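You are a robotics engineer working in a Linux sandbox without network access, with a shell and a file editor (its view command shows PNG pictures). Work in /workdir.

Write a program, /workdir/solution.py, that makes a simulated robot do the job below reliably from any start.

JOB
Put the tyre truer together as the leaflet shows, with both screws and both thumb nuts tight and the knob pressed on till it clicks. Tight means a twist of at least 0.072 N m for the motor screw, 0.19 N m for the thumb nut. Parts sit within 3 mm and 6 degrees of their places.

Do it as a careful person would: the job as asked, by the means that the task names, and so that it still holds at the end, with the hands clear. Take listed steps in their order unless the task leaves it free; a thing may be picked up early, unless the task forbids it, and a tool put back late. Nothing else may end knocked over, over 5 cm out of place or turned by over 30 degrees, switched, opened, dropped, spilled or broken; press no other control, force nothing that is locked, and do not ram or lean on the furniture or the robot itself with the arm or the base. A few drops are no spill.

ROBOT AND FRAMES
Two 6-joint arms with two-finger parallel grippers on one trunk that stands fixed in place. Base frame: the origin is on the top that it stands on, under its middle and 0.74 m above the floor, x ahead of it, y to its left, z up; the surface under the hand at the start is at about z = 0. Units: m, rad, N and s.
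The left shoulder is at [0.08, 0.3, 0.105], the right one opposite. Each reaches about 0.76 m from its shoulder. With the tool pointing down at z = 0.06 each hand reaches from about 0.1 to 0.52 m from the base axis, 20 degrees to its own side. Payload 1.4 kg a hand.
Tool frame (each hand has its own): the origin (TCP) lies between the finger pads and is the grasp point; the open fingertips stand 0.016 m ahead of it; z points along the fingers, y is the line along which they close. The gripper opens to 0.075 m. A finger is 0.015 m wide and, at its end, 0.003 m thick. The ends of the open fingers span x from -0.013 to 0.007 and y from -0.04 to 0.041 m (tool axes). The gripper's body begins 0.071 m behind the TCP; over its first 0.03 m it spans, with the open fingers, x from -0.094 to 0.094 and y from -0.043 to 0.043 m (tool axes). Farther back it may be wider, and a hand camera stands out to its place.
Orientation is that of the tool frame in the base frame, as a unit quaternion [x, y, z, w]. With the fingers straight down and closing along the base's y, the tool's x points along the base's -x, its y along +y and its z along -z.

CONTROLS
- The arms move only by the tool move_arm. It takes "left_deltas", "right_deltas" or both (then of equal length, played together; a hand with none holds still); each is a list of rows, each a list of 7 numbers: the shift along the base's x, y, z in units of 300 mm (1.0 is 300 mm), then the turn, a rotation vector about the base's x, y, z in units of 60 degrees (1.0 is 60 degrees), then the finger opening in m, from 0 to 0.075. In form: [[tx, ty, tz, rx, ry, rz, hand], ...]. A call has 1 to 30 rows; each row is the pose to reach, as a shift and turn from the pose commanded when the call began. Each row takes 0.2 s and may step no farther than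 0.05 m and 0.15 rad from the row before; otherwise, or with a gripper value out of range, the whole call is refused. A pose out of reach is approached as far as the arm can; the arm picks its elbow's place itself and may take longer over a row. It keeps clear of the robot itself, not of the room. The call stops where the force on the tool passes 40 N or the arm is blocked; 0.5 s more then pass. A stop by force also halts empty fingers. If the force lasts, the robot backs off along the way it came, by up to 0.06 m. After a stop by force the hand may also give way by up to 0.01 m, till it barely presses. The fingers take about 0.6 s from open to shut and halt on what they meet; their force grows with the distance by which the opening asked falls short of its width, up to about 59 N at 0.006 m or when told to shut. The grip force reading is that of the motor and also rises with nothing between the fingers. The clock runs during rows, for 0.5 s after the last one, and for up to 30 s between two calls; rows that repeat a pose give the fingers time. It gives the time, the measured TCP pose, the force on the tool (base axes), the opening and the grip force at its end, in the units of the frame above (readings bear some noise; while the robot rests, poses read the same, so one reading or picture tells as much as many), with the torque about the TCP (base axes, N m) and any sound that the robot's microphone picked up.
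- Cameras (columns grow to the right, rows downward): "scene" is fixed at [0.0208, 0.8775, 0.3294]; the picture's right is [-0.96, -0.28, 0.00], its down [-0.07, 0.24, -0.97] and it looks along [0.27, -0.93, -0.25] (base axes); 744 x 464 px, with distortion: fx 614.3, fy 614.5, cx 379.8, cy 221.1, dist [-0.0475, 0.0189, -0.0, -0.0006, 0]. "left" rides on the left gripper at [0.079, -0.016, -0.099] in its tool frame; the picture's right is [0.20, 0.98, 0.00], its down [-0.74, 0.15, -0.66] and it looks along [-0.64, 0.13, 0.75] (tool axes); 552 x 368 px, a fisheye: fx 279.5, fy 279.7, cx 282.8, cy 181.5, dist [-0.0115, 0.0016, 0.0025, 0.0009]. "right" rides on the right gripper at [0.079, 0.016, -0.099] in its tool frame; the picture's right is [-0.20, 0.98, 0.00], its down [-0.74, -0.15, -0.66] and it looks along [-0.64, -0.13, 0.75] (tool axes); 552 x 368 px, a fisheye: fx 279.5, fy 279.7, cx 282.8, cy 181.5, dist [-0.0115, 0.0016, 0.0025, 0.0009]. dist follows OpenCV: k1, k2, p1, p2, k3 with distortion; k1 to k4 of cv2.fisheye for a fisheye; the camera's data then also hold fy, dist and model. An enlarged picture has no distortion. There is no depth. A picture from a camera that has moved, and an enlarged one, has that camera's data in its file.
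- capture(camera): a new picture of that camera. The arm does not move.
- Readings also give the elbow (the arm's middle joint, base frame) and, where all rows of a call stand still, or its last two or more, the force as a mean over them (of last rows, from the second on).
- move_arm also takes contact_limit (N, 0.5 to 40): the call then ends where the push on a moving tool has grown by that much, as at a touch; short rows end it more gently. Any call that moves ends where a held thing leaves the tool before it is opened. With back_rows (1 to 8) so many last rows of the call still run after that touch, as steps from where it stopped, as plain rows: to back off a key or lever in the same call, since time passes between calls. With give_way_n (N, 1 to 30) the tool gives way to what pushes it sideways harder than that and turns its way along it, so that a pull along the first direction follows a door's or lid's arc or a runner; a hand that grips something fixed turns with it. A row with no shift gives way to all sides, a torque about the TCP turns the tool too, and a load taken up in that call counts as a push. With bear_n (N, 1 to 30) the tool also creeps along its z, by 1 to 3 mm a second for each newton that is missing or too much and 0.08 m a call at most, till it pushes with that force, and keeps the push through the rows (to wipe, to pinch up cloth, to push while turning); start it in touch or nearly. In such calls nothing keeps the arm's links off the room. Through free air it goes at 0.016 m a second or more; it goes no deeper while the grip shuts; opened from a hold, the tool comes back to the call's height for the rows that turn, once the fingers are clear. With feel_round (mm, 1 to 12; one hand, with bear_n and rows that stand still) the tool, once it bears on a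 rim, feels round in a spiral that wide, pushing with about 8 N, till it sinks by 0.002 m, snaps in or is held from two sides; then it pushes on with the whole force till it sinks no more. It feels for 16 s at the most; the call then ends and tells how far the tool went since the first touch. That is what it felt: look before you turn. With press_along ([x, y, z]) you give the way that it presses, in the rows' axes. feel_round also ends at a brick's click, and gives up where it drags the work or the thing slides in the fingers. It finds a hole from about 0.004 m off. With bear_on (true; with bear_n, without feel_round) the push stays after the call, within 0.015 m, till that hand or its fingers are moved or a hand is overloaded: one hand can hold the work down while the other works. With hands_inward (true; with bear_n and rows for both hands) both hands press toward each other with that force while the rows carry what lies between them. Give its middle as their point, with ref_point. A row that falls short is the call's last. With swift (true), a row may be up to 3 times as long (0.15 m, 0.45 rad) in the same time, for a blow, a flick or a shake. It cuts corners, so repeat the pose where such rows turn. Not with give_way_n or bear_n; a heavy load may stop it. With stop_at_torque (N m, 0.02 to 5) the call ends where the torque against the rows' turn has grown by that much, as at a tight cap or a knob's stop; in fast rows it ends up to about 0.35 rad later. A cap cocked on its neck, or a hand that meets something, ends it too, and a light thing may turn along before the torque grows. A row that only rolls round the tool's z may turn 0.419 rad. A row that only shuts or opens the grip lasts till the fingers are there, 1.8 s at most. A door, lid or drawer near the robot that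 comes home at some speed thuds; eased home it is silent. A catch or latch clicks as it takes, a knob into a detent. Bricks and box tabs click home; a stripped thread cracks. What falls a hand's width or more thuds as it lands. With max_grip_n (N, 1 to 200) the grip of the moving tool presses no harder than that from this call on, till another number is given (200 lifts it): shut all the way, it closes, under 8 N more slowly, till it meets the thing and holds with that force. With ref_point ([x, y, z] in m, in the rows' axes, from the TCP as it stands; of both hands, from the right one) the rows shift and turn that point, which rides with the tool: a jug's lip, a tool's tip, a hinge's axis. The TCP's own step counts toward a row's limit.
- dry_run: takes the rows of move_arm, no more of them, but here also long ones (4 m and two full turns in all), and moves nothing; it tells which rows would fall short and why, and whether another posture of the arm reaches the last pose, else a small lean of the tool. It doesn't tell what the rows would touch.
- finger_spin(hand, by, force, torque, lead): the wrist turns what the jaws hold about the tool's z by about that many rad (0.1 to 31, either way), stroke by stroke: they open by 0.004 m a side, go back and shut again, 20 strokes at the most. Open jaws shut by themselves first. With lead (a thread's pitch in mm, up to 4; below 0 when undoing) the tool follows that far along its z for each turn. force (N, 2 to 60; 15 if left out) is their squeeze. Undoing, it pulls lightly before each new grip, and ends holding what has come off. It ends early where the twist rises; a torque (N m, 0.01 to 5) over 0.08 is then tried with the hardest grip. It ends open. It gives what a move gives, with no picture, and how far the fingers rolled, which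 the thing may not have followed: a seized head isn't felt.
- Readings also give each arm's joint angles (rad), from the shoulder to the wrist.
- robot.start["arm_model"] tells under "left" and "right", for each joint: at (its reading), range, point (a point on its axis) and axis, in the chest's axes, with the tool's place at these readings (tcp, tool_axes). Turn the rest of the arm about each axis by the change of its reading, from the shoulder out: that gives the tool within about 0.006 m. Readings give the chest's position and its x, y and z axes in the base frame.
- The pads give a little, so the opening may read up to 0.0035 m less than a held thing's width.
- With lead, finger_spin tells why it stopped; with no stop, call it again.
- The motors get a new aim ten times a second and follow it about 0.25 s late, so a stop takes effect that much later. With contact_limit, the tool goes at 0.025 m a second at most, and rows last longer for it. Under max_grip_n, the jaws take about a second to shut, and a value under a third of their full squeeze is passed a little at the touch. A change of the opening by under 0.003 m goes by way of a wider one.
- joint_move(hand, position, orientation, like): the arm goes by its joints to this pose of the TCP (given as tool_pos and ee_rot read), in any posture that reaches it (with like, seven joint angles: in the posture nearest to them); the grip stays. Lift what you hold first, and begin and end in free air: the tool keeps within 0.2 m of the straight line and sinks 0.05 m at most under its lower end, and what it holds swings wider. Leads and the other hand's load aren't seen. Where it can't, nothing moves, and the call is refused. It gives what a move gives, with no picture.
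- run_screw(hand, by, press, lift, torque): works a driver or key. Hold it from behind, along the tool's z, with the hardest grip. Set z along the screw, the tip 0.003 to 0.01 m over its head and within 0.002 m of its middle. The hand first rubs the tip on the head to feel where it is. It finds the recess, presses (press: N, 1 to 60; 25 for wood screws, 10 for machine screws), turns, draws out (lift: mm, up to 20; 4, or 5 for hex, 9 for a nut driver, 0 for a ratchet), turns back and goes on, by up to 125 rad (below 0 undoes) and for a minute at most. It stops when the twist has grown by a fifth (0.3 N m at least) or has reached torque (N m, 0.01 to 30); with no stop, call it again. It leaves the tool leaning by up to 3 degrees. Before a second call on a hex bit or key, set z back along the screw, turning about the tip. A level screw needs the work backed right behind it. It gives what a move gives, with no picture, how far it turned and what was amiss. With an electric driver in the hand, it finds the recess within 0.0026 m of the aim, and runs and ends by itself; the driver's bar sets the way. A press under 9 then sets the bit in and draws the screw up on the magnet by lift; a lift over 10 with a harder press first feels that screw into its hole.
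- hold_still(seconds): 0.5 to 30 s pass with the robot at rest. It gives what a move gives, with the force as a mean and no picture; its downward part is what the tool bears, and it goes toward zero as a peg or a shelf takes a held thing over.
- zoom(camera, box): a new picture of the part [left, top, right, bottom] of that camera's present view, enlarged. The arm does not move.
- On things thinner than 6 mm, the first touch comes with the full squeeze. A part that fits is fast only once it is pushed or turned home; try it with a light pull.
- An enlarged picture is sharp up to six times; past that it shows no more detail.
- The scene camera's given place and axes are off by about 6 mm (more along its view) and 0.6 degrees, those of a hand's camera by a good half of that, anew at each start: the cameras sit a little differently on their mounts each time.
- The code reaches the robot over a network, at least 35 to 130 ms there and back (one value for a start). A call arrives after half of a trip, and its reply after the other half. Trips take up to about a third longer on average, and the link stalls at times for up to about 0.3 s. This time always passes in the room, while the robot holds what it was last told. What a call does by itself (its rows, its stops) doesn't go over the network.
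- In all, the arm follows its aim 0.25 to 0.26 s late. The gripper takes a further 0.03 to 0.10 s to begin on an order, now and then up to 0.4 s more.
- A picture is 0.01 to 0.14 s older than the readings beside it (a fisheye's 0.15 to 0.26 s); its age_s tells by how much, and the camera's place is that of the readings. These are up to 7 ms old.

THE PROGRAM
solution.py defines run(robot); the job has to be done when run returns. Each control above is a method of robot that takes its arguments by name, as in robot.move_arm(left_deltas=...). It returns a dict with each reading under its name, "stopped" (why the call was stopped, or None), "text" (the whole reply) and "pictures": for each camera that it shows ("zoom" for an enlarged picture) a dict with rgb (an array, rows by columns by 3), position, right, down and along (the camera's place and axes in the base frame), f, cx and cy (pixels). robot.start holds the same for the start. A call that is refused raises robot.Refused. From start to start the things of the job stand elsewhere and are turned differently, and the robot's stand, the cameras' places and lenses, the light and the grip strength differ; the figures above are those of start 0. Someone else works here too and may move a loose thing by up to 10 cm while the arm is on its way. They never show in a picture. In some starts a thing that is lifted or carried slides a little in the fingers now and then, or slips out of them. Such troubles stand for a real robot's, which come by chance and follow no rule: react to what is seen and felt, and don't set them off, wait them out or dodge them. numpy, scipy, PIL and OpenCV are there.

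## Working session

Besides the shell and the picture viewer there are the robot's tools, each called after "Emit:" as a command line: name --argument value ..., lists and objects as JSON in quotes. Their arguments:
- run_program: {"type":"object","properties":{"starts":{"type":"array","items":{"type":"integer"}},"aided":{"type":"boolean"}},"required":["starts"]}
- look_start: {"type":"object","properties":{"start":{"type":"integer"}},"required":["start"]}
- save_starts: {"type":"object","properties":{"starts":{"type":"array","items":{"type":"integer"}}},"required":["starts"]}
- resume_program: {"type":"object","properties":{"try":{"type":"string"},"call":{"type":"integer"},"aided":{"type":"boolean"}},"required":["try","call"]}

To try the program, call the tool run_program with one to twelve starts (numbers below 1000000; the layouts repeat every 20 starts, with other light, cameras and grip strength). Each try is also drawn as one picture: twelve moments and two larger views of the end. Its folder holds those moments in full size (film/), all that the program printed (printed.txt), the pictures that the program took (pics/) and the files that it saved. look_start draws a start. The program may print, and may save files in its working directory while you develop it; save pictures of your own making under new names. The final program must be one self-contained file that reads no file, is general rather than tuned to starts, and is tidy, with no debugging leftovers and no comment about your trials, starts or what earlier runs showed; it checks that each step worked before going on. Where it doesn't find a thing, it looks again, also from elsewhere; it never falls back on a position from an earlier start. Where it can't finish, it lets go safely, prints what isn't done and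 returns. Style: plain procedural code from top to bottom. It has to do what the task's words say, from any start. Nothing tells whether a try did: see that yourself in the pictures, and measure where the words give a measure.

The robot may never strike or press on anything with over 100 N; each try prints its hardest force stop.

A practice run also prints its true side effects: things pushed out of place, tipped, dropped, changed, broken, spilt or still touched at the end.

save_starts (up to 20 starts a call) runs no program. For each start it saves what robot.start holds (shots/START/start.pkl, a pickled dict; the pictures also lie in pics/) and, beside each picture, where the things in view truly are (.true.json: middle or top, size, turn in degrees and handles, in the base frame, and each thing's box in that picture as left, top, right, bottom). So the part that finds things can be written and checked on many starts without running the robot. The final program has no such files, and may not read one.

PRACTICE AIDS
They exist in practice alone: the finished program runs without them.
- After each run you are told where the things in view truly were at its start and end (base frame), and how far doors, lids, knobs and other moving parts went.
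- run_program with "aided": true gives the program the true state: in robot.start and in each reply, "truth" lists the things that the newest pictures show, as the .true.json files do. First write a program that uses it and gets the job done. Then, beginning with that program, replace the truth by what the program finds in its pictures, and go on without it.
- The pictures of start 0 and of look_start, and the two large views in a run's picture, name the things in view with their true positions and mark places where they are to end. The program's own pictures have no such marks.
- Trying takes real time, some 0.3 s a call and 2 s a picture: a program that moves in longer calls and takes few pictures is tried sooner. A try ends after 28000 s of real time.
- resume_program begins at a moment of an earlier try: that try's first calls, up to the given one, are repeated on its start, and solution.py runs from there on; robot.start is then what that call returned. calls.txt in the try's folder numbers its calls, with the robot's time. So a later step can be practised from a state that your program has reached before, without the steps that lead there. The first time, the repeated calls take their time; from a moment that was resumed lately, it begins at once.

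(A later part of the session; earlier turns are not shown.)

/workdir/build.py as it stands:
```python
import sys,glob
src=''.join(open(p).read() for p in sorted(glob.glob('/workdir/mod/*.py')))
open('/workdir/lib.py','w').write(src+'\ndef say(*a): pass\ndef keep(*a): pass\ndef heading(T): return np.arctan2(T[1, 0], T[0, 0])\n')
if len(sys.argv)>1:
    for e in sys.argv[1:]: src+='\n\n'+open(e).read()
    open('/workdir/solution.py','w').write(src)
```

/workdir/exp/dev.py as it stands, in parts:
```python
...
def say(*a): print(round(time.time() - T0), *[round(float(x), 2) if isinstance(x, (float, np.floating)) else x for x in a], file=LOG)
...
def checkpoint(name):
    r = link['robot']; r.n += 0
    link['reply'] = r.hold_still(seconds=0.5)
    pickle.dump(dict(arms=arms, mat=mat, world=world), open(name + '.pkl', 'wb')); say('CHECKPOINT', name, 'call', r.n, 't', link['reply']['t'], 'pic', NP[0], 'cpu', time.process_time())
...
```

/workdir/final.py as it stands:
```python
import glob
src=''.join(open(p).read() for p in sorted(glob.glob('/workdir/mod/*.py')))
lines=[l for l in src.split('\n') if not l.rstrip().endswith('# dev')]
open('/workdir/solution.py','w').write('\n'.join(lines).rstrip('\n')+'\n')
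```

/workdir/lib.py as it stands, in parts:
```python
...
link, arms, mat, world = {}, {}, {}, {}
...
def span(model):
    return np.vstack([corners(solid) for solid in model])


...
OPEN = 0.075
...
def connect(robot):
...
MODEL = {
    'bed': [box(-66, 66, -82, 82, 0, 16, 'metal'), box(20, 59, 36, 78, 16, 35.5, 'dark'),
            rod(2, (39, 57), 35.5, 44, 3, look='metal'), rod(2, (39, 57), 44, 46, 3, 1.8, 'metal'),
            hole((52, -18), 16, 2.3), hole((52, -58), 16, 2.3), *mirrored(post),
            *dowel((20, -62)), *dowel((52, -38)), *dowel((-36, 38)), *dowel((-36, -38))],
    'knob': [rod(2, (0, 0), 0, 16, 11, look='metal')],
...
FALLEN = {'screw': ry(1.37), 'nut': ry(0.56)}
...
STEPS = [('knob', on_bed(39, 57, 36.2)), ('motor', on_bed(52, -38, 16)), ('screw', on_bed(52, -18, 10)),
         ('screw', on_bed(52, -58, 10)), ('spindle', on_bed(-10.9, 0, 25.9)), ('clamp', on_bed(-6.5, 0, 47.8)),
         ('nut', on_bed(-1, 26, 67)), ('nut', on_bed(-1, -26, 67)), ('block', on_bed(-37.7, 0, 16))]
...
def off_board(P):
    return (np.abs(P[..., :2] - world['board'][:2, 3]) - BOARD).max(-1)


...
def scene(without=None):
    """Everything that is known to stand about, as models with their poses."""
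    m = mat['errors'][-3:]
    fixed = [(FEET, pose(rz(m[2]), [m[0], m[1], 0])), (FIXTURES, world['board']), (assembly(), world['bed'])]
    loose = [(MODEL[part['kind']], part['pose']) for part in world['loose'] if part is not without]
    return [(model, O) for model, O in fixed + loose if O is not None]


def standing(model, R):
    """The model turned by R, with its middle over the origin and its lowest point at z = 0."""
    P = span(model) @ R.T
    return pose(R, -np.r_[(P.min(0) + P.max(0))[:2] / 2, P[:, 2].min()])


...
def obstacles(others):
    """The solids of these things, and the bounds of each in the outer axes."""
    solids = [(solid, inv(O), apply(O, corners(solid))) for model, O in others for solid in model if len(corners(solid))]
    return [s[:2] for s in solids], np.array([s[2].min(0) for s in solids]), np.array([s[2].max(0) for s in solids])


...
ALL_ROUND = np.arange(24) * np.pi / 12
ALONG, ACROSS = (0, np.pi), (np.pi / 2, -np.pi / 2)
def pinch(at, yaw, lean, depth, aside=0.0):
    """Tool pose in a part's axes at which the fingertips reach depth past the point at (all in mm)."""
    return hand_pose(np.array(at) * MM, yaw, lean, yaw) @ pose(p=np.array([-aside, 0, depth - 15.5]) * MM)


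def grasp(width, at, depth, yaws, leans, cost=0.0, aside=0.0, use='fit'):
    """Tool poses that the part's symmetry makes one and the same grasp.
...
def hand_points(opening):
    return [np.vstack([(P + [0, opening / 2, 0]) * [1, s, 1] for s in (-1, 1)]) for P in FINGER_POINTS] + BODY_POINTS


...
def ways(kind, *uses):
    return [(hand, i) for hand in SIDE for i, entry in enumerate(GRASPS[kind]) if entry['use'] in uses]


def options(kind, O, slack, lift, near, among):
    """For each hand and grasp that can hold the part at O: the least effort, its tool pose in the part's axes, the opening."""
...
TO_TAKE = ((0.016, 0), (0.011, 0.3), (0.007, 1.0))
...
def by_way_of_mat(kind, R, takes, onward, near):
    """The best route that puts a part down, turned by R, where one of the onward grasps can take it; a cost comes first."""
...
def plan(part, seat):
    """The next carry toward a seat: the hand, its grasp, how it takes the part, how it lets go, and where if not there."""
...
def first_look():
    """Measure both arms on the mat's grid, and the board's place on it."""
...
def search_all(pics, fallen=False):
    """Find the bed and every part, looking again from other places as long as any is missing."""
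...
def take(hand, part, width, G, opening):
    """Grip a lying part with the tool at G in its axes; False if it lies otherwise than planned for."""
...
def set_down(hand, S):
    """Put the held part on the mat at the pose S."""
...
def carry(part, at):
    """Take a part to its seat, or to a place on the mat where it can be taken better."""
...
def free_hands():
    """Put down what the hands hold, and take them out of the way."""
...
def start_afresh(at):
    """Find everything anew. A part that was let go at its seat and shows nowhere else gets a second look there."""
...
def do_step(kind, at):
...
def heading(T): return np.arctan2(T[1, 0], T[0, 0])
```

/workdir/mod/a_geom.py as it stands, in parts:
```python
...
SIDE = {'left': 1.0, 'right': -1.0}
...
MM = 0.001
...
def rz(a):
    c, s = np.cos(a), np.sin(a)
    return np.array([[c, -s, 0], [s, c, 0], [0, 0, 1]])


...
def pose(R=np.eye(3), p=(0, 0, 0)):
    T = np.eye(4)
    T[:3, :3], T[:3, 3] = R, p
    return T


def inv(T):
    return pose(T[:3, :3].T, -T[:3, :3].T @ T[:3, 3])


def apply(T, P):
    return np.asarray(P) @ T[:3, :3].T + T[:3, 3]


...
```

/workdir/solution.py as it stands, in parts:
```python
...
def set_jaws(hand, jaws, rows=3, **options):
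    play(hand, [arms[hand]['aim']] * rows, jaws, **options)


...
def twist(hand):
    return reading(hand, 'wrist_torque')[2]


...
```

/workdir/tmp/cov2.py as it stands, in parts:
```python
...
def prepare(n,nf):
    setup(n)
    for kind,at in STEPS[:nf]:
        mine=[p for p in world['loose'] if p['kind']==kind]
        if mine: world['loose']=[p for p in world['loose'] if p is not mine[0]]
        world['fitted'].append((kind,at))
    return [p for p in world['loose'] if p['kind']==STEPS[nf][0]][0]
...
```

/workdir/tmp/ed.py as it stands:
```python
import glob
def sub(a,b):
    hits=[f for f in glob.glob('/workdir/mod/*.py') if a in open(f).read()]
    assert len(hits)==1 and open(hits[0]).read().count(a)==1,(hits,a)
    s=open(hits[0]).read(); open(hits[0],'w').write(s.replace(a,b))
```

```bash
cd /workdir; ls -t exp | head -20; for f in $(ls -t exp | head -4); do echo "== $f"; [ $f != dev.py ] && head -40 exp/$f; done; tail -3 runs/043_start102/calls.txt
```

```text
dev.py
t1.py
j4.py
m2.py
m1.py
e8.py
e7.py
common.py
e6.py
e5.py
e4.py
e3.py
e2.py
e1.py
== dev.py
== t1.py
START = int(os.getcwd().split('start')[-1])
rng = np.random.default_rng(START)
real_play, real_tighten, real_put_in = play, tighten, put_in

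def drop_on_way(hand, goal, lo=0.0, hi=0.75):
    """Travel toward goal and let the load slide out on the way."""
    global play
    load = arms[hand]['load']
    def leaky(h, aims, jaws=None, **o):
        if h != hand: return real_play(h, aims, jaws, **o)
        k = min(max(1, int(rng.uniform(lo, hi) * len(aims))), 26)
        arm = arms[h]; part = aims[:k + 4]
        rows = [[*map(float, offset(T, arm['aim']) / np.repeat([0.3, np.pi / 3], 3)), 0.0 if i < k else min(load['width'] + 0.004, OPEN)] for i, T in enumerate(part)]
        link['reply'] = link['robot'].move_arm(**{h + '_deltas': rows}); arm['aim'] = read_pose(h)
        say('DROP', load['part']['kind'], 'row', k, 'of', len(aims), 'at', aims[k - 1][:3, 3] * 1e3, link['reply'].get('heard'))
        real_play(h, [arm['aim']] * 3, 0)
        return False
    use(hand); play = leaky
    try: hover_over(hand, goal)
    finally: play = real_play

def drop_all(robot):
    connect(robot); search_all(first_look()); checkpoint('survey')
    for kind, at in STEPS:
        try:
            part = next(p for p in world['loose'] if p['kind'] == kind)
            hand, i, (_, G, opening), (_, H, _), stage = plan(part, world['bed'] @ at)
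            if not take(hand, part, GRASPS[kind][i]['width'], G, opening) and not take(hand, part, GRASPS[kind][i]['width'], G, opening): continue
            world['loose'] = [p for p in world['loose'] if p is not part]
            drop_on_way(hand, shifted(world['bed'] @ at if stage is None else stage, UP * 0.01) @ H)
        except (Trouble, StopIteration) as t: say('T', t)
    free_hands()
    pics = [pic for hand in SIDE for pic in tour(hand, VIEWS, 0.17)]
    world.update(bed=None, loose=[]); spot_things(pics, SURE, True); checkpoint('after')

def undo_test(part, at):
    """Tighten, then measure the twist that undoes, then tighten again."""
    real_tighten(part, at)
    if part['kind'] != 'nut': return True
    hand = next(h for h in arms if not arms[h]['parked']); kind = part['kind']
== j4.py
def main(robot):
    connect(robot); h='right'
    def go(b):
        a=ik(h,arms[h]['aim']); n=int(np.abs(np.array(b)-a).max()/0.05)+1
        ok=play(h,[fk(h,c) for c in np.linspace(a,b,n+1)[1:]]+[fk(h,np.array(b))]*2)
        q=reading(h,'joint angles')
        say(np.array(b)[1:4],'q',np.array([q[1],q[3]-np.pi/2,q[4]-np.pi/2]).round(3).tolist(),'F',reading(h,'force'),'M',reading(h,'wrist_torque'),'z',read_pose(h)[2,3]*1e3,ok)
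    for a1,a2 in [(0.2,-0.1),(0.4,-0.3),(0.4,-0.5),(0.6,-0.5),(0.6,-0.7),(0.6,-0.9),(0.8,-1.0),(0.8,-0.8),(0.9,-0.9),(0.95,-1.0),(0.95,-1.15)]:
        for a3 in (-0.2,-0.12,-0.05): go([0,a1,a2,a3,0,0])
== m2.py
def main(robot):
    del STEPS[2:4]
    connect(robot)
    search_all(first_look())
    checkpoint('survey')
    do_steps()
    for hand in SIDE: park(hand)
512 840.6 s move_arm
513 840.6 s zoom
514 843.7 s move_arm
```

```bash
cd /workdir/tmp; cat > e1.py <<'EOF'
from ed import sub
sub('''GRASPS = {
''','''def end_to_end(yaw, lean):
    """The grasp of a fallen screw between its head and its tip."""
    G = pose(FALLEN['screw'].T) @ pinch(FALLEN['screw'] @ [0, 0, 7.5], yaw, lean, 1.6, -4.5 * np.sign(lean))
    return dict(width=15.5 * MM, cost=1.5, use='shift', poses=[pose(rz(roll)) @ G for roll in ALL_ROUND])


GRASPS = {
''')
sub('''    + [grasp(9, (0, 0, 12.3), 1.6, ALL_ROUND, [1.69], 0, 2.5, 'shift')],
''','''    + [grasp(9, (0, 0, 12.3), 1.6, ALL_ROUND, [1.69], 0, 2.5, 'shift')]
    + [end_to_end(yaw, lean) for yaw in ACROSS for lean in (0, 0.26, -0.26)],
''')
sub('''        takes = options(kind, O, TO_TAKE, 0.025, near, ways(kind, 'shift'))
''','''        takes = options(kind, O, TO_TAKE, 0.014, near, ways(kind, 'shift'))
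''')
EOF
python e1.py; cd ..; python build.py; cd tmp; python - <<'EOF'
from cov2 import *
for i in range(11,21):
    G=GRASPS['screw'][i]['poses'][0]; 
    O=standing(MODEL['screw'],FALLEN['screw']); P=apply(O@G,hand_points(0.0225)[0]); print(i,P[:,2].min()*1e3,(O@G)[:3,2],(O@G)[:3,1], apply(inv(O@G),apply(O,[0,0,0.0075]))*1e3)
for n,kind,nf,O,res in cases:
    part=prepare(n,nf); part['pose']=O; res=''; t0=time.time()
    for j in range(4):
        try:h,i,take,put,S=plan(part,world['bed']@STEPS[nf][1])
        except Trouble: res+='X';break
        res+=f'{h[0]}{i} '
        if S is None:break
        part['pose']=S
    print(n,O[:3,3]*1e3,round(np.degrees(heading(O))),res,round(time.time()-t0))
EOF
```

```text
11 1.5525474038390434 [ 0.  0. -1.] [0. 1. 0.] [ 4.7   0.   14.26]
12 -26.327145098631142 [-0.39  0.    0.92] [0. 1. 0.] [-4.7   0.   14.26]
13 -31.92687848211112 [-0.66  0.    0.75] [0. 1. 0.] [-1.66  0.   16.29]
14 1.3408356349763444 [ 0.31  0.   -0.95] [0. 1. 0.] [ 7.27  0.   13.33]
15 1.1951887430506938 [ 0.  0. -1.] [-1.  0.  0.] [ 0.  -0.  13.9]
16 -1.2882307190205944 [-0.    0.26 -0.97] [-1.  0.  0.] [-4.5 -0.  13.9]
17 -1.4167709949666727 [-0.   -0.26 -0.97] [-1.  0.  0.] [ 4.5  0.  13.9]
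18 1.1951887430506938 [ 0.  0. -1.] [ 1.  0. -0.] [ 0.   0.  13.9]
19 -1.2882307190205944 [-0.   -0.26 -0.97] [ 1.  0. -0.] [-4.5  0.  13.9]
20 -1.4167709949666727 [-0.    0.26 -0.97] [ 1.  0. -0.] [ 4.5 -0.  13.9]
0 [485.76  61.08   8.3 ] -126 X 3
6 [186.58 -11.54   2.3 ] 38 r17 r10 r0  16
12 [364.25 323.61   8.3 ] -37 l17 l8 r4  15
16 [309.01 188.91   8.3 ] -15 l19 l7 r0  19
16 [488.25 -19.88   8.3 ] -16 r14 l10 r0  8
1 [214.31 319.94   8.3 ] 152 l19 l10 r0  18
1 [184.08 272.53   8.3 ] -162 X 3
1 [ 130.98 -201.34    2.3 ] -7 X 2
5 [316.19 416.64   8.3 ] 18 l17 l10 l2  18
5 [463.16 -13.87   8.3 ] -139 X 3
7 [299.2  336.87   8.3 ] -46 l16 l10 l1  18
7 [304.29 236.62   8.3 ] 16 l19 l10 l1  18
7 [145.18 181.38   2.3 ] 168 X 2
7 [179.03 144.19   2.3 ] 72 l19 l10 r0  17
13 [130.73 138.6    2.3 ] 27 X 2
15 [185.52 203.1    2.3 ] 53 X 2
15 [163.73 294.14   2.3 ] 165 X 2
19 [186.45 -59.57   8.3 ] 60 r17 r10 r0  18
2 [468.52  11.42   8.3 ] 13 l14 r10 r0  7
2 [483.48  16.58   8.3 ] -167 l13 r10 r0  10
```

```bash
cd /workdir/tmp; cat > e2.py <<'EOF'
from ed import sub
sub('''def end_to_end(yaw, lean):''','''def end_to_end(yaw):''')
sub('''yaw, lean, 1.6, -4.5 * np.sign(lean))''','''yaw, 0, 1.7)''')
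sub('''    + [grasp(9, (0, 0, 12.3), 1.6, ALL_ROUND, [-1.05], 0, 2.5, 'shift')]
    + [grasp(9, (0, 0, 12.3), 1.6, ALL_ROUND, [1.69], 0, 2.5, 'shift')]
    + [end_to_end(yaw, lean) for yaw in ACROSS for lean in (0, 0.26, -0.26)],
''','''    + [grasp(9, (0, 0, 12.3), 1.6, ALL_ROUND, [lean], 0, 2.5, 'shift') for lean in (-1.05, 1.69)]
    + [grasp(9, (0, 0, 12.3), 1.4, ALL_ROUND, [lean], 0.5, 3, 'shift') for lean in (-0.85, 1.89)]
    + [end_to_end(yaw) for yaw in ACROSS],
''')
EOF
python e2.py; cd ..; python build.py; cd tmp; cat > cov3.py <<'EOF'
from cov2 import *
for i in range(11,len(GRASPS['screw'])):
    O=standing(MODEL['screw'],FALLEN['screw']); G=min(GRASPS['screw'][i]['poses'],key=lambda G:(O@G)[2,2]);P=apply(O@G,hand_points(0.0225)[0]); print(i,P[:,2].min()*1e3,(O@G)[:3,2],(O@G)[:3,1], apply(inv(O@G),apply(O,[0,0,0.0123]))*1e3)
for n,kind,nf,O,res in cases:
    part=prepare(n,nf); part['pose']=O; res=''; t0=time.time()
    for j in range(4):
        try:h,i,take,put,S=plan(part,world['bed']@STEPS[nf][1])
        except Trouble: res+='X';break
        res+=f'{h[0]}{i} '
        if S is None:break
        part['pose']=S
    print(n,O[:3,3]*1e3,round(np.degrees(heading(O))),res,round(time.time()-t0),'edge',off_board(apply(O,span(MODEL[kind]))).min()*1e3)
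EOF
python cov3.py
```

```text
11 1.5525474038390434 [ 0.  0. -1.] [0. 1. 0.] [ 0.   0.  13.3]
12 1.5525474038390399 [ 0. -0. -1.] [-0. -1.  0.] [ 0.   0.  13.3]
13 1.3408356349763408 [-0.31 -0.   -0.95] [-0. -1.  0.] [ 2.5  0.  13.9]
14 1.3408356349763444 [ 0.31  0.   -0.95] [0. 1. 0.] [ 2.5  0.  13.9]
15 1.427581028003333 [-0.5  -0.   -0.87] [-0. -1.  0.] [ 3.   0.  14.1]
16 1.4275810280033365 [ 0.5   0.   -0.87] [0. 1. 0.] [ 3.   0.  14.1]
17 1.0951887430506908 [ 0.  0. -1.] [-1.  0.  0.] [-0.   -4.7  12.84]
18 1.0951887430506908 [ 0.  0. -1.] [ 1.  0. -0.] [-0.    4.7  12.84]
0 [485.76  61.08   8.3 ] -126 r15 r7 l0  17 edge -67.61201835802159
6 [186.58 -11.54   2.3 ] 38 X 2 edge 4.356915141918272
12 [364.25 323.61   8.3 ] -37 X 1 edge -97.67539026230088
16 [309.01 188.91   8.3 ] -15 l16 l8 r0  15 edge -117.13657433079203
16 [488.25 -19.88   8.3 ] -16 r14 l10 r0  6 edge -49.48125873049161
1 [214.31 319.94   8.3 ] 152 l18 l10 r0  12 edge -38.01505021042517
1 [184.08 272.53   8.3 ] -162 X 2 edge -26.778469303342295
1 [ 130.98 -201.34    2.3 ] -7 X 1 edge 11.437503099896523
5 [316.19 416.64   8.3 ] 18 l17 l10 l2  12 edge -87.82975411091786
5 [463.16 -13.87   8.3 ] -139 X 2 edge -35.739765390974426
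7 [299.2  336.87   8.3 ] -46 l16 l7 l1  11 edge -110.4706702193074
7 [304.29 236.62   8.3 ] 16 l16 l7 l1  11 edge -127.148826214849
7 [145.18 181.38   2.3 ] 168 X 1 edge 46.86745161530248
7 [179.03 144.19   2.3 ] 72 X 1 edge 5.028972900357697
13 [130.73 138.6    2.3 ] 27 X 1 edge 2.0850753711965098
15 [185.52 203.1    2.3 ] 53 X 1 edge 1.54087617624038
15 [163.73 294.14   2.3 ] 165 X 1 edge 34.647023425278924
19 [186.45 -59.57   8.3 ] 60 r17 r10 r0  12 edge -50.48896424902666
2 [468.52  11.42   8.3 ] 13 l14 r10 r0  5 edge -62.155682460445085
2 [483.48  16.58   8.3 ] -167 l13 r10 r0  7 edge -62.155682460445085
```

```bash
cd /workdir; cat > exp/r1.py <<'EOF'
def fresh(robot, done):
    pics = {h: robot.capture(camera=h) for h in SIDE}
    robot.start = dict(pics['right'], pictures={h: pics[h]['pictures'][h] for h in SIDE})
    connect(robot)
    for h in SIDE: arms[h]['jaws'] = OPEN
    pics = first_look()
    world['fitted'] = list(STEPS[:done])
    search_all(pics, True)
    checkpoint('survey')

def forced_shift(part, among):
    near = obstacles(scene(part))
    takes = options('screw', part['pose'], TO_TAKE, 0.014, near, among)
    say('FORCED', {k: round(v[0], 1) for k, v in takes.items()})
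    if not takes: return
    route = by_way_of_mat('screw', FALLEN['screw'], takes, dict.fromkeys(ways('screw', 'raise'), (0.5,)), near)
    if route[0] == np.inf: return say('no route')
    _, hand, i, (_, G, opening), (_, H, _), stage = route
    say('PLAN forced', hand, i, stage[:3, 3] * 1e3)
    if take(hand, part, GRASPS['screw'][i]['width'], G, opening):
        load = arms[hand]['load']
        load['held'] = load['anchor'] = load['held'] @ G @ inv(H)
        set_down(hand, stage)

def main(robot):
    fresh(robot, 3)
    kind, at = STEPS[3]
    part = next(p for p in world['loose'] if p['kind'] == 'screw')
    carry(part, at)
    checkpoint('shifted')
    for i in (17, 18, 15, 16, 17, 18):
        part = next(p for p in world['loose'] if p['kind'] == 'screw')
        try:
            forced_shift(part, [(h, i) for h in SIDE])
        except Trouble as t:
            say('TROUBLE', t); start_afresh(at)
    checkpoint('tested')
    do_step(kind, at)
    checkpoint('step4')
    free_hands()
EOF
python build.py exp/dev.py exp/r1.py
```

```text
(no output)
```

Emit:
resume_program --try "043_start102" --call 514

```text
start 102: the program crashed; ended at 844 s after 2 calls; force stops 0; side effects: none; picture: runs/044_start102/film.png
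truly, at the start (base frame, m): truer motor middle [0.459, 0.155, 0.027], turned 45.0 degrees; wheel spindle middle [0.488, -0.146, 0.021], turned -88.0 degrees; spindle clamp middle [0.229, -0.284, 0.016], turned 153.0 degrees; abrasive block middle [0.188, -0.138, 0.024], turned -152.0 degrees; motor screw middle [0.511, 0.081, 0.014], turned 45.0 degrees; motor screw middle [0.273, -0.063, 0.014], turned 131.0 degrees; thumb nut middle [0.256, 0.077, 0.013], turned -94.0 degrees; thumb nut middle [0.425, -0.424, 0.013], turned 68.0 degrees; speed knob middle [0.283, 0.258, 0.014], turned -144.0 degrees; stubby screwdriver middle [0.389, 0.271, 0.054], turned 76.0 degrees; truer bed middle [0.378, -0.025, 0.043], turned -90.0 degrees; truer work board middle [0.37, -0.025, 0.02], turned -90.0 degrees; truer leaflet middle [0.645, 0.002, 0.133], turned -90.0 degrees
truly, at the end (base frame, m): truer motor middle [0.41, -0.058, 0.043], turned -89.0 degrees; wheel spindle middle [0.484, -0.146, 0.021], turned -88.0 degrees; spindle clamp middle [0.229, -0.284, 0.016], turned 153.0 degrees; abrasive block middle [0.188, -0.138, 0.024], turned -152.0 degrees; motor screw middle [0.476, 0.014, 0.009], turned 13.0 degrees; thumb nut middle [0.256, 0.077, 0.013], turned -94.0 degrees; thumb nut middle [0.425, -0.424, 0.013], turned 68.0 degrees; speed knob middle [0.417, 0.032, 0.05], turned 6.0 degrees; stubby screwdriver middle [0.388, 0.271, 0.054], turned 53.0 degrees; red tape gun middle [0.199, 0.792, 0.029], turned 2.0 degrees; truer bed middle [0.377, -0.025, 0.043], turned -90.0 degrees; truer work board middle [0.37, -0.025, 0.02], turned -90.0 degrees
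Traceback (most recent call last):
  File "solution.py", line 1974, in run
    say('END t', link['reply']['t'], 'cpu', time.process_time())
                 ~~~~~~~~~~~~~^^^^^
KeyError: 't'
```

```bash
cd /workdir; cat runs/044_start102/log.txt
```

```text
645 Traceback (most recent call last):
  File "solution.py", line 1972, in run
    try: main(Counting(robot))
         ~~~~^^^^^^^^^^^^^^^^^
  File "solution.py", line 2002, in main
    fresh(robot, 3)
    ~~~~~^^^^^^^^^^
  File "solution.py", line 1980, in fresh
    connect(robot)
    ~~~~~~~^^^^^^^
  File "solution.py", line 515, in connect
    arms[hand] = dict(aim=read_pose(hand), jaws=OPEN, lens=(pic['f'], pic['cx'], pic['cy']), trim=np.zeros(6),
                          ~~~~~~~~~^^^^^^
  File "solution.py", line 525, in read_pose
    return pose(Rotation.from_quat(reading(hand, 'ee_rot')).as_matrix(), reading(hand, 'tool_pos'))
                                   ~~~~~~~^^^^^^^^^^^^^^^^
  File "solution.py", line 521, in reading
    return np.array(link['reply'][hand + '_' + name])
                    ~~~~~~~~~~~~~^^^^^^^^^^^^^^^^^^^
KeyError: 'left_ee_rot'
```

```bash
cd /workdir; sed -i "s/robot.start = dict(pics\['right'\], /robot.start = dict(robot.hold_still(seconds=0.5), /" exp/r1.py; python build.py exp/dev.py exp/r1.py
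```

```text
(no output)
```

Emit:
resume_program --try "043_start102" --call 514

```text
start 102: the program ran to its end; ended at 1359 s after 295 calls; force stops 0; side effects: none; picture: runs/045_start102/film.png
truly, at the start (base frame, m): truer motor middle [0.459, 0.155, 0.027], turned 45.0 degrees; wheel spindle middle [0.488, -0.146, 0.021], turned -88.0 degrees; spindle clamp middle [0.229, -0.284, 0.016], turned 153.0 degrees; abrasive block middle [0.188, -0.138, 0.024], turned -152.0 degrees; motor screw middle [0.511, 0.081, 0.014], turned 45.0 degrees; motor screw middle [0.273, -0.063, 0.014], turned 131.0 degrees; thumb nut middle [0.256, 0.077, 0.013], turned -94.0 degrees; thumb nut middle [0.425, -0.424, 0.013], turned 68.0 degrees; speed knob middle [0.283, 0.258, 0.014], turned -144.0 degrees; stubby screwdriver middle [0.389, 0.271, 0.054], turned 76.0 degrees; truer bed middle [0.378, -0.025, 0.043], turned -90.0 degrees; truer work board middle [0.37, -0.025, 0.02], turned -90.0 degrees; truer leaflet middle [0.645, 0.002, 0.133], turned -90.0 degrees
truly, at the end (base frame, m): truer motor middle [0.41, -0.058, 0.043], turned -89.0 degrees; wheel spindle middle [0.484, -0.146, 0.021], turned -88.0 degrees; spindle clamp middle [0.229, -0.284, 0.016], turned 153.0 degrees; abrasive block middle [0.187, -0.138, 0.024], turned -152.0 degrees; motor screw middle [0.429, -0.082, 0.023], turned 74.0 degrees; motor screw middle [0.429, -0.042, 0.023], turned 83.0 degrees; thumb nut middle [0.256, 0.077, 0.013], turned -94.0 degrees; thumb nut middle [0.425, -0.424, 0.013], turned 68.0 degrees; speed knob middle [0.416, 0.033, 0.05], turned 6.0 degrees; stubby screwdriver middle [0.388, 0.271, 0.054], turned 32.0 degrees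; red tape gun middle [0.199, 0.792, 0.029], turned 2.0 degrees; truer bed middle [0.377, -0.024, 0.043], turned -90.0 degrees; truer work board middle [0.37, -0.025, 0.02], turned -90.0 degrees
```

```bash
cd /workdir; grep -a -v "travel\|stroke\|start \[\|over seat\| bed \[\|line up\|found [a-r]\|snug \[" runs/045_start102/log.txt | cut -c1-150 | head -70
```

```text
52 tips [[ 4.46 -1.91 -6.11]
 [ 4.46 -1.93 -6.12]
 [ 4.48 -1.91 -6.14]
 [ 4.44 -1.89 -5.99]]
97 tips [[ 0.55 -2.92 -1.33]
 [ 0.58 -2.9  -1.3 ]
 [ 0.72 -2.83 -1.3 ]
 [ 0.54 -2.91 -1.34]]
99 slip [0. 0. 0.]
104 found spindle 0.74 (array([ 477.01, -151.53,    5.91]), -88, 0)
109 found screw 0.6 (array([469.29,  15.83,   8.3 ]), -111, 78)
115 CHECKPOINT survey call 62 t 929.9 pic 22 cpu 15.13
118 PLAN screw left 12 stage [254.14  -1.7    8.3 ] t 929.9
126     look screw [  2.65  -0.45   0.    -6.3  -15.41 -81.75] 0.74 True
134     look screw [  0.18   0.28   0.    -2.87  -5.97 -32.54] 0.89 True
134     at grasp [  0.26   1.32  -1.27  -1.76   0.62 -32.87]
139     look screw [  0.33  -0.69   0.    -1.18  -2.32 -12.81] 0.93 True
139     at grasp [ 0.34 -1.62  0.72 -0.84  4.75  9.35]
144     look screw [ 0.    0.11  0.   -0.21 -0.4  -2.22] 0.94 True
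144     at grasp [-0.42 -0.49 -0.92  4.51  6.61 14.35]
145   gripped screw 7.7 51.8
148       in hand [-0.88  0.04 -0.11  2.31 -9.42 12.05] 0.88
158       in hand [-0.01 -0.09 -0.2   1.02 -2.9   5.48] 0.86
168     set down [ 0.04  1.79  1.4  -1.49 -0.94  2.64] [-0.3 -0.9  1.6]
172 CHECKPOINT shifted call 89 t 967.8 pic 28 cpu 19.76
172 FORCED {('left', 17): np.float64(1.6)}
178 PLAN forced left 17 [230.15 139.58   8.3 ]
188     look screw [-0.02  1.07 -0.   10.84 -5.81 60.41] 0.76 True
197     look screw [-0.12 -0.25 -0.    0.72 -0.35  3.93] 0.7 True
197     at grasp [ 0.67  0.55 -1.01 -1.45 -0.13 -0.61]
199   gripped screw 14.1 51.4
202       in hand [ -0.83   0.14  -0.38 -40.65 -49.7   38.61] 0.94
208       in hand [ 0.03 -0.02 -0.14 -7.13  3.05 -5.23] 0.89
216     set down [0.32 0.4  0.55 1.13 0.33 0.54] [ 0.3 -0.2  2.1]
219 FORCED {}
219 FORCED {('left', 15): np.float64(1.0), ('right', 15): np.float64(1.6)}
226 PLAN forced left 15 [276.37 308.63   8.3 ]
235     look screw [-0.05  0.74 -0.    0.16  0.    0.8 ] 0.91 True
242     look screw [-0.09  0.17 -0.    0.49  0.    2.39] 0.94 True
242     at grasp [-0.44  1.36 -0.56  0.18 -1.16  0.19]
246     look screw [ 0.04 -0.02 -0.    1.44  0.01  7.05] 0.96 True
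246     at grasp [ 0.82 -0.36  0.35  2.97  1.92  5.65]
248   gripped screw 7.7 51.6
250       in hand [ 0.46 -0.06 -0.04  1.49 32.28  1.58] 0.96
257       in hand [-0.23 -0.02  0.12  1.9  -6.76  2.06] 0.99
266     set down [-0.07  1.27 -0.19  0.5  -0.51 -1.39] [-1.1  0.   3.7]
268 FORCED {}
268 FORCED {}
268 FORCED {}
269 CHECKPOINT tested call 135 t 1035.3 pic 37 cpu 35.47
272 PLAN screw left 10 stage [247.59   2.08   6.  ] t 1035.3
278     look screw [ 0.01  0.5   0.   -0.07 -0.12 -0.71] 0.84 True
286     look screw [-0.73  0.45 -0.    6.11 11.43 63.65] 0.96 True
286     at grasp [ 0.76  0.31  0.17  7.44 16.52 63.63]
288   gripped screw 7.7 51.7
290       in hand [ 1.06  0.   -0.12  3.63 55.66  2.39] 0.96
302       in hand [ -0.27  -0.06  -0.04   3.08 -15.35   2.08] 1.0
311     set down [ 0.55  0.33 -0.43 -1.65  6.29 -2.23] [-0.3 -0.7  1.4]
314 PLAN screw right 0 stage False t 1064.7
325     look screw [ 0.09  0.44 -0.    0.   -0.   -0.  ] 0.95 True
332     look screw [-0.34 -0.03 -0.   -0.   -0.   -0.  ] 0.89 True
332     at grasp [ 0.27 -0.64 -1.62 -4.84 -2.72 -1.72]
336     look screw [-0.12  0.08 -0.   -0.   -0.   -0.  ] 0.87 True
336     at grasp [ 0.81 -0.28  1.84 -0.98  1.08  4.68]
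340     look screw [ 0.4   0.06 -0.   -0.   -0.   -0.  ] 0.9 True
340     at grasp [-0.62  0.12 -0.49 -1.79  0.85 -2.25]
342   gripped screw 7.7 52.4
345       in hand [-0.02  0.1   0.    2.98 -7.36  0.02] 0.85
354       in hand [-0.07  0.03  0.13 -4.31  0.88 -0.03] 0.94
364       in hand [ 0.01  0.05 -0.06 -1.58  1.81 -0.01] 0.93
```

```bash
cd /workdir/tmp; cat > e3.py <<'EOF'
from ed import sub
sub('''            if tight:
                set_jaws(hand, opening, 2)
''','''            if tight:
                print(f'The {kind} is tight at about {twist(hand) - np.median(free):.2f} N m.')
                set_jaws(hand, opening, 2)
''')
sub('''            reason = str(trouble)
''','''            reason = str(trouble)
            print(f'Setback with the {kind}: {reason}.')
''')
sub("    for attempt in range(5):\n        try:\n            if attempt:", "    for attempt in range(6):\n        try:\n            if attempt:")
EOF
python e3.py; cd ..; python build.py; python final.py; python -c "import solution"; rm -rf __pycache__; cp solution.py tmp/final_046.py; cp -r mod mod_v8; awk 'length>130' solution.py | wc -l; rm -rf runs/044_*/pics runs/045_*/pics runs/045_*/pics.pkl
```

```text
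0
```

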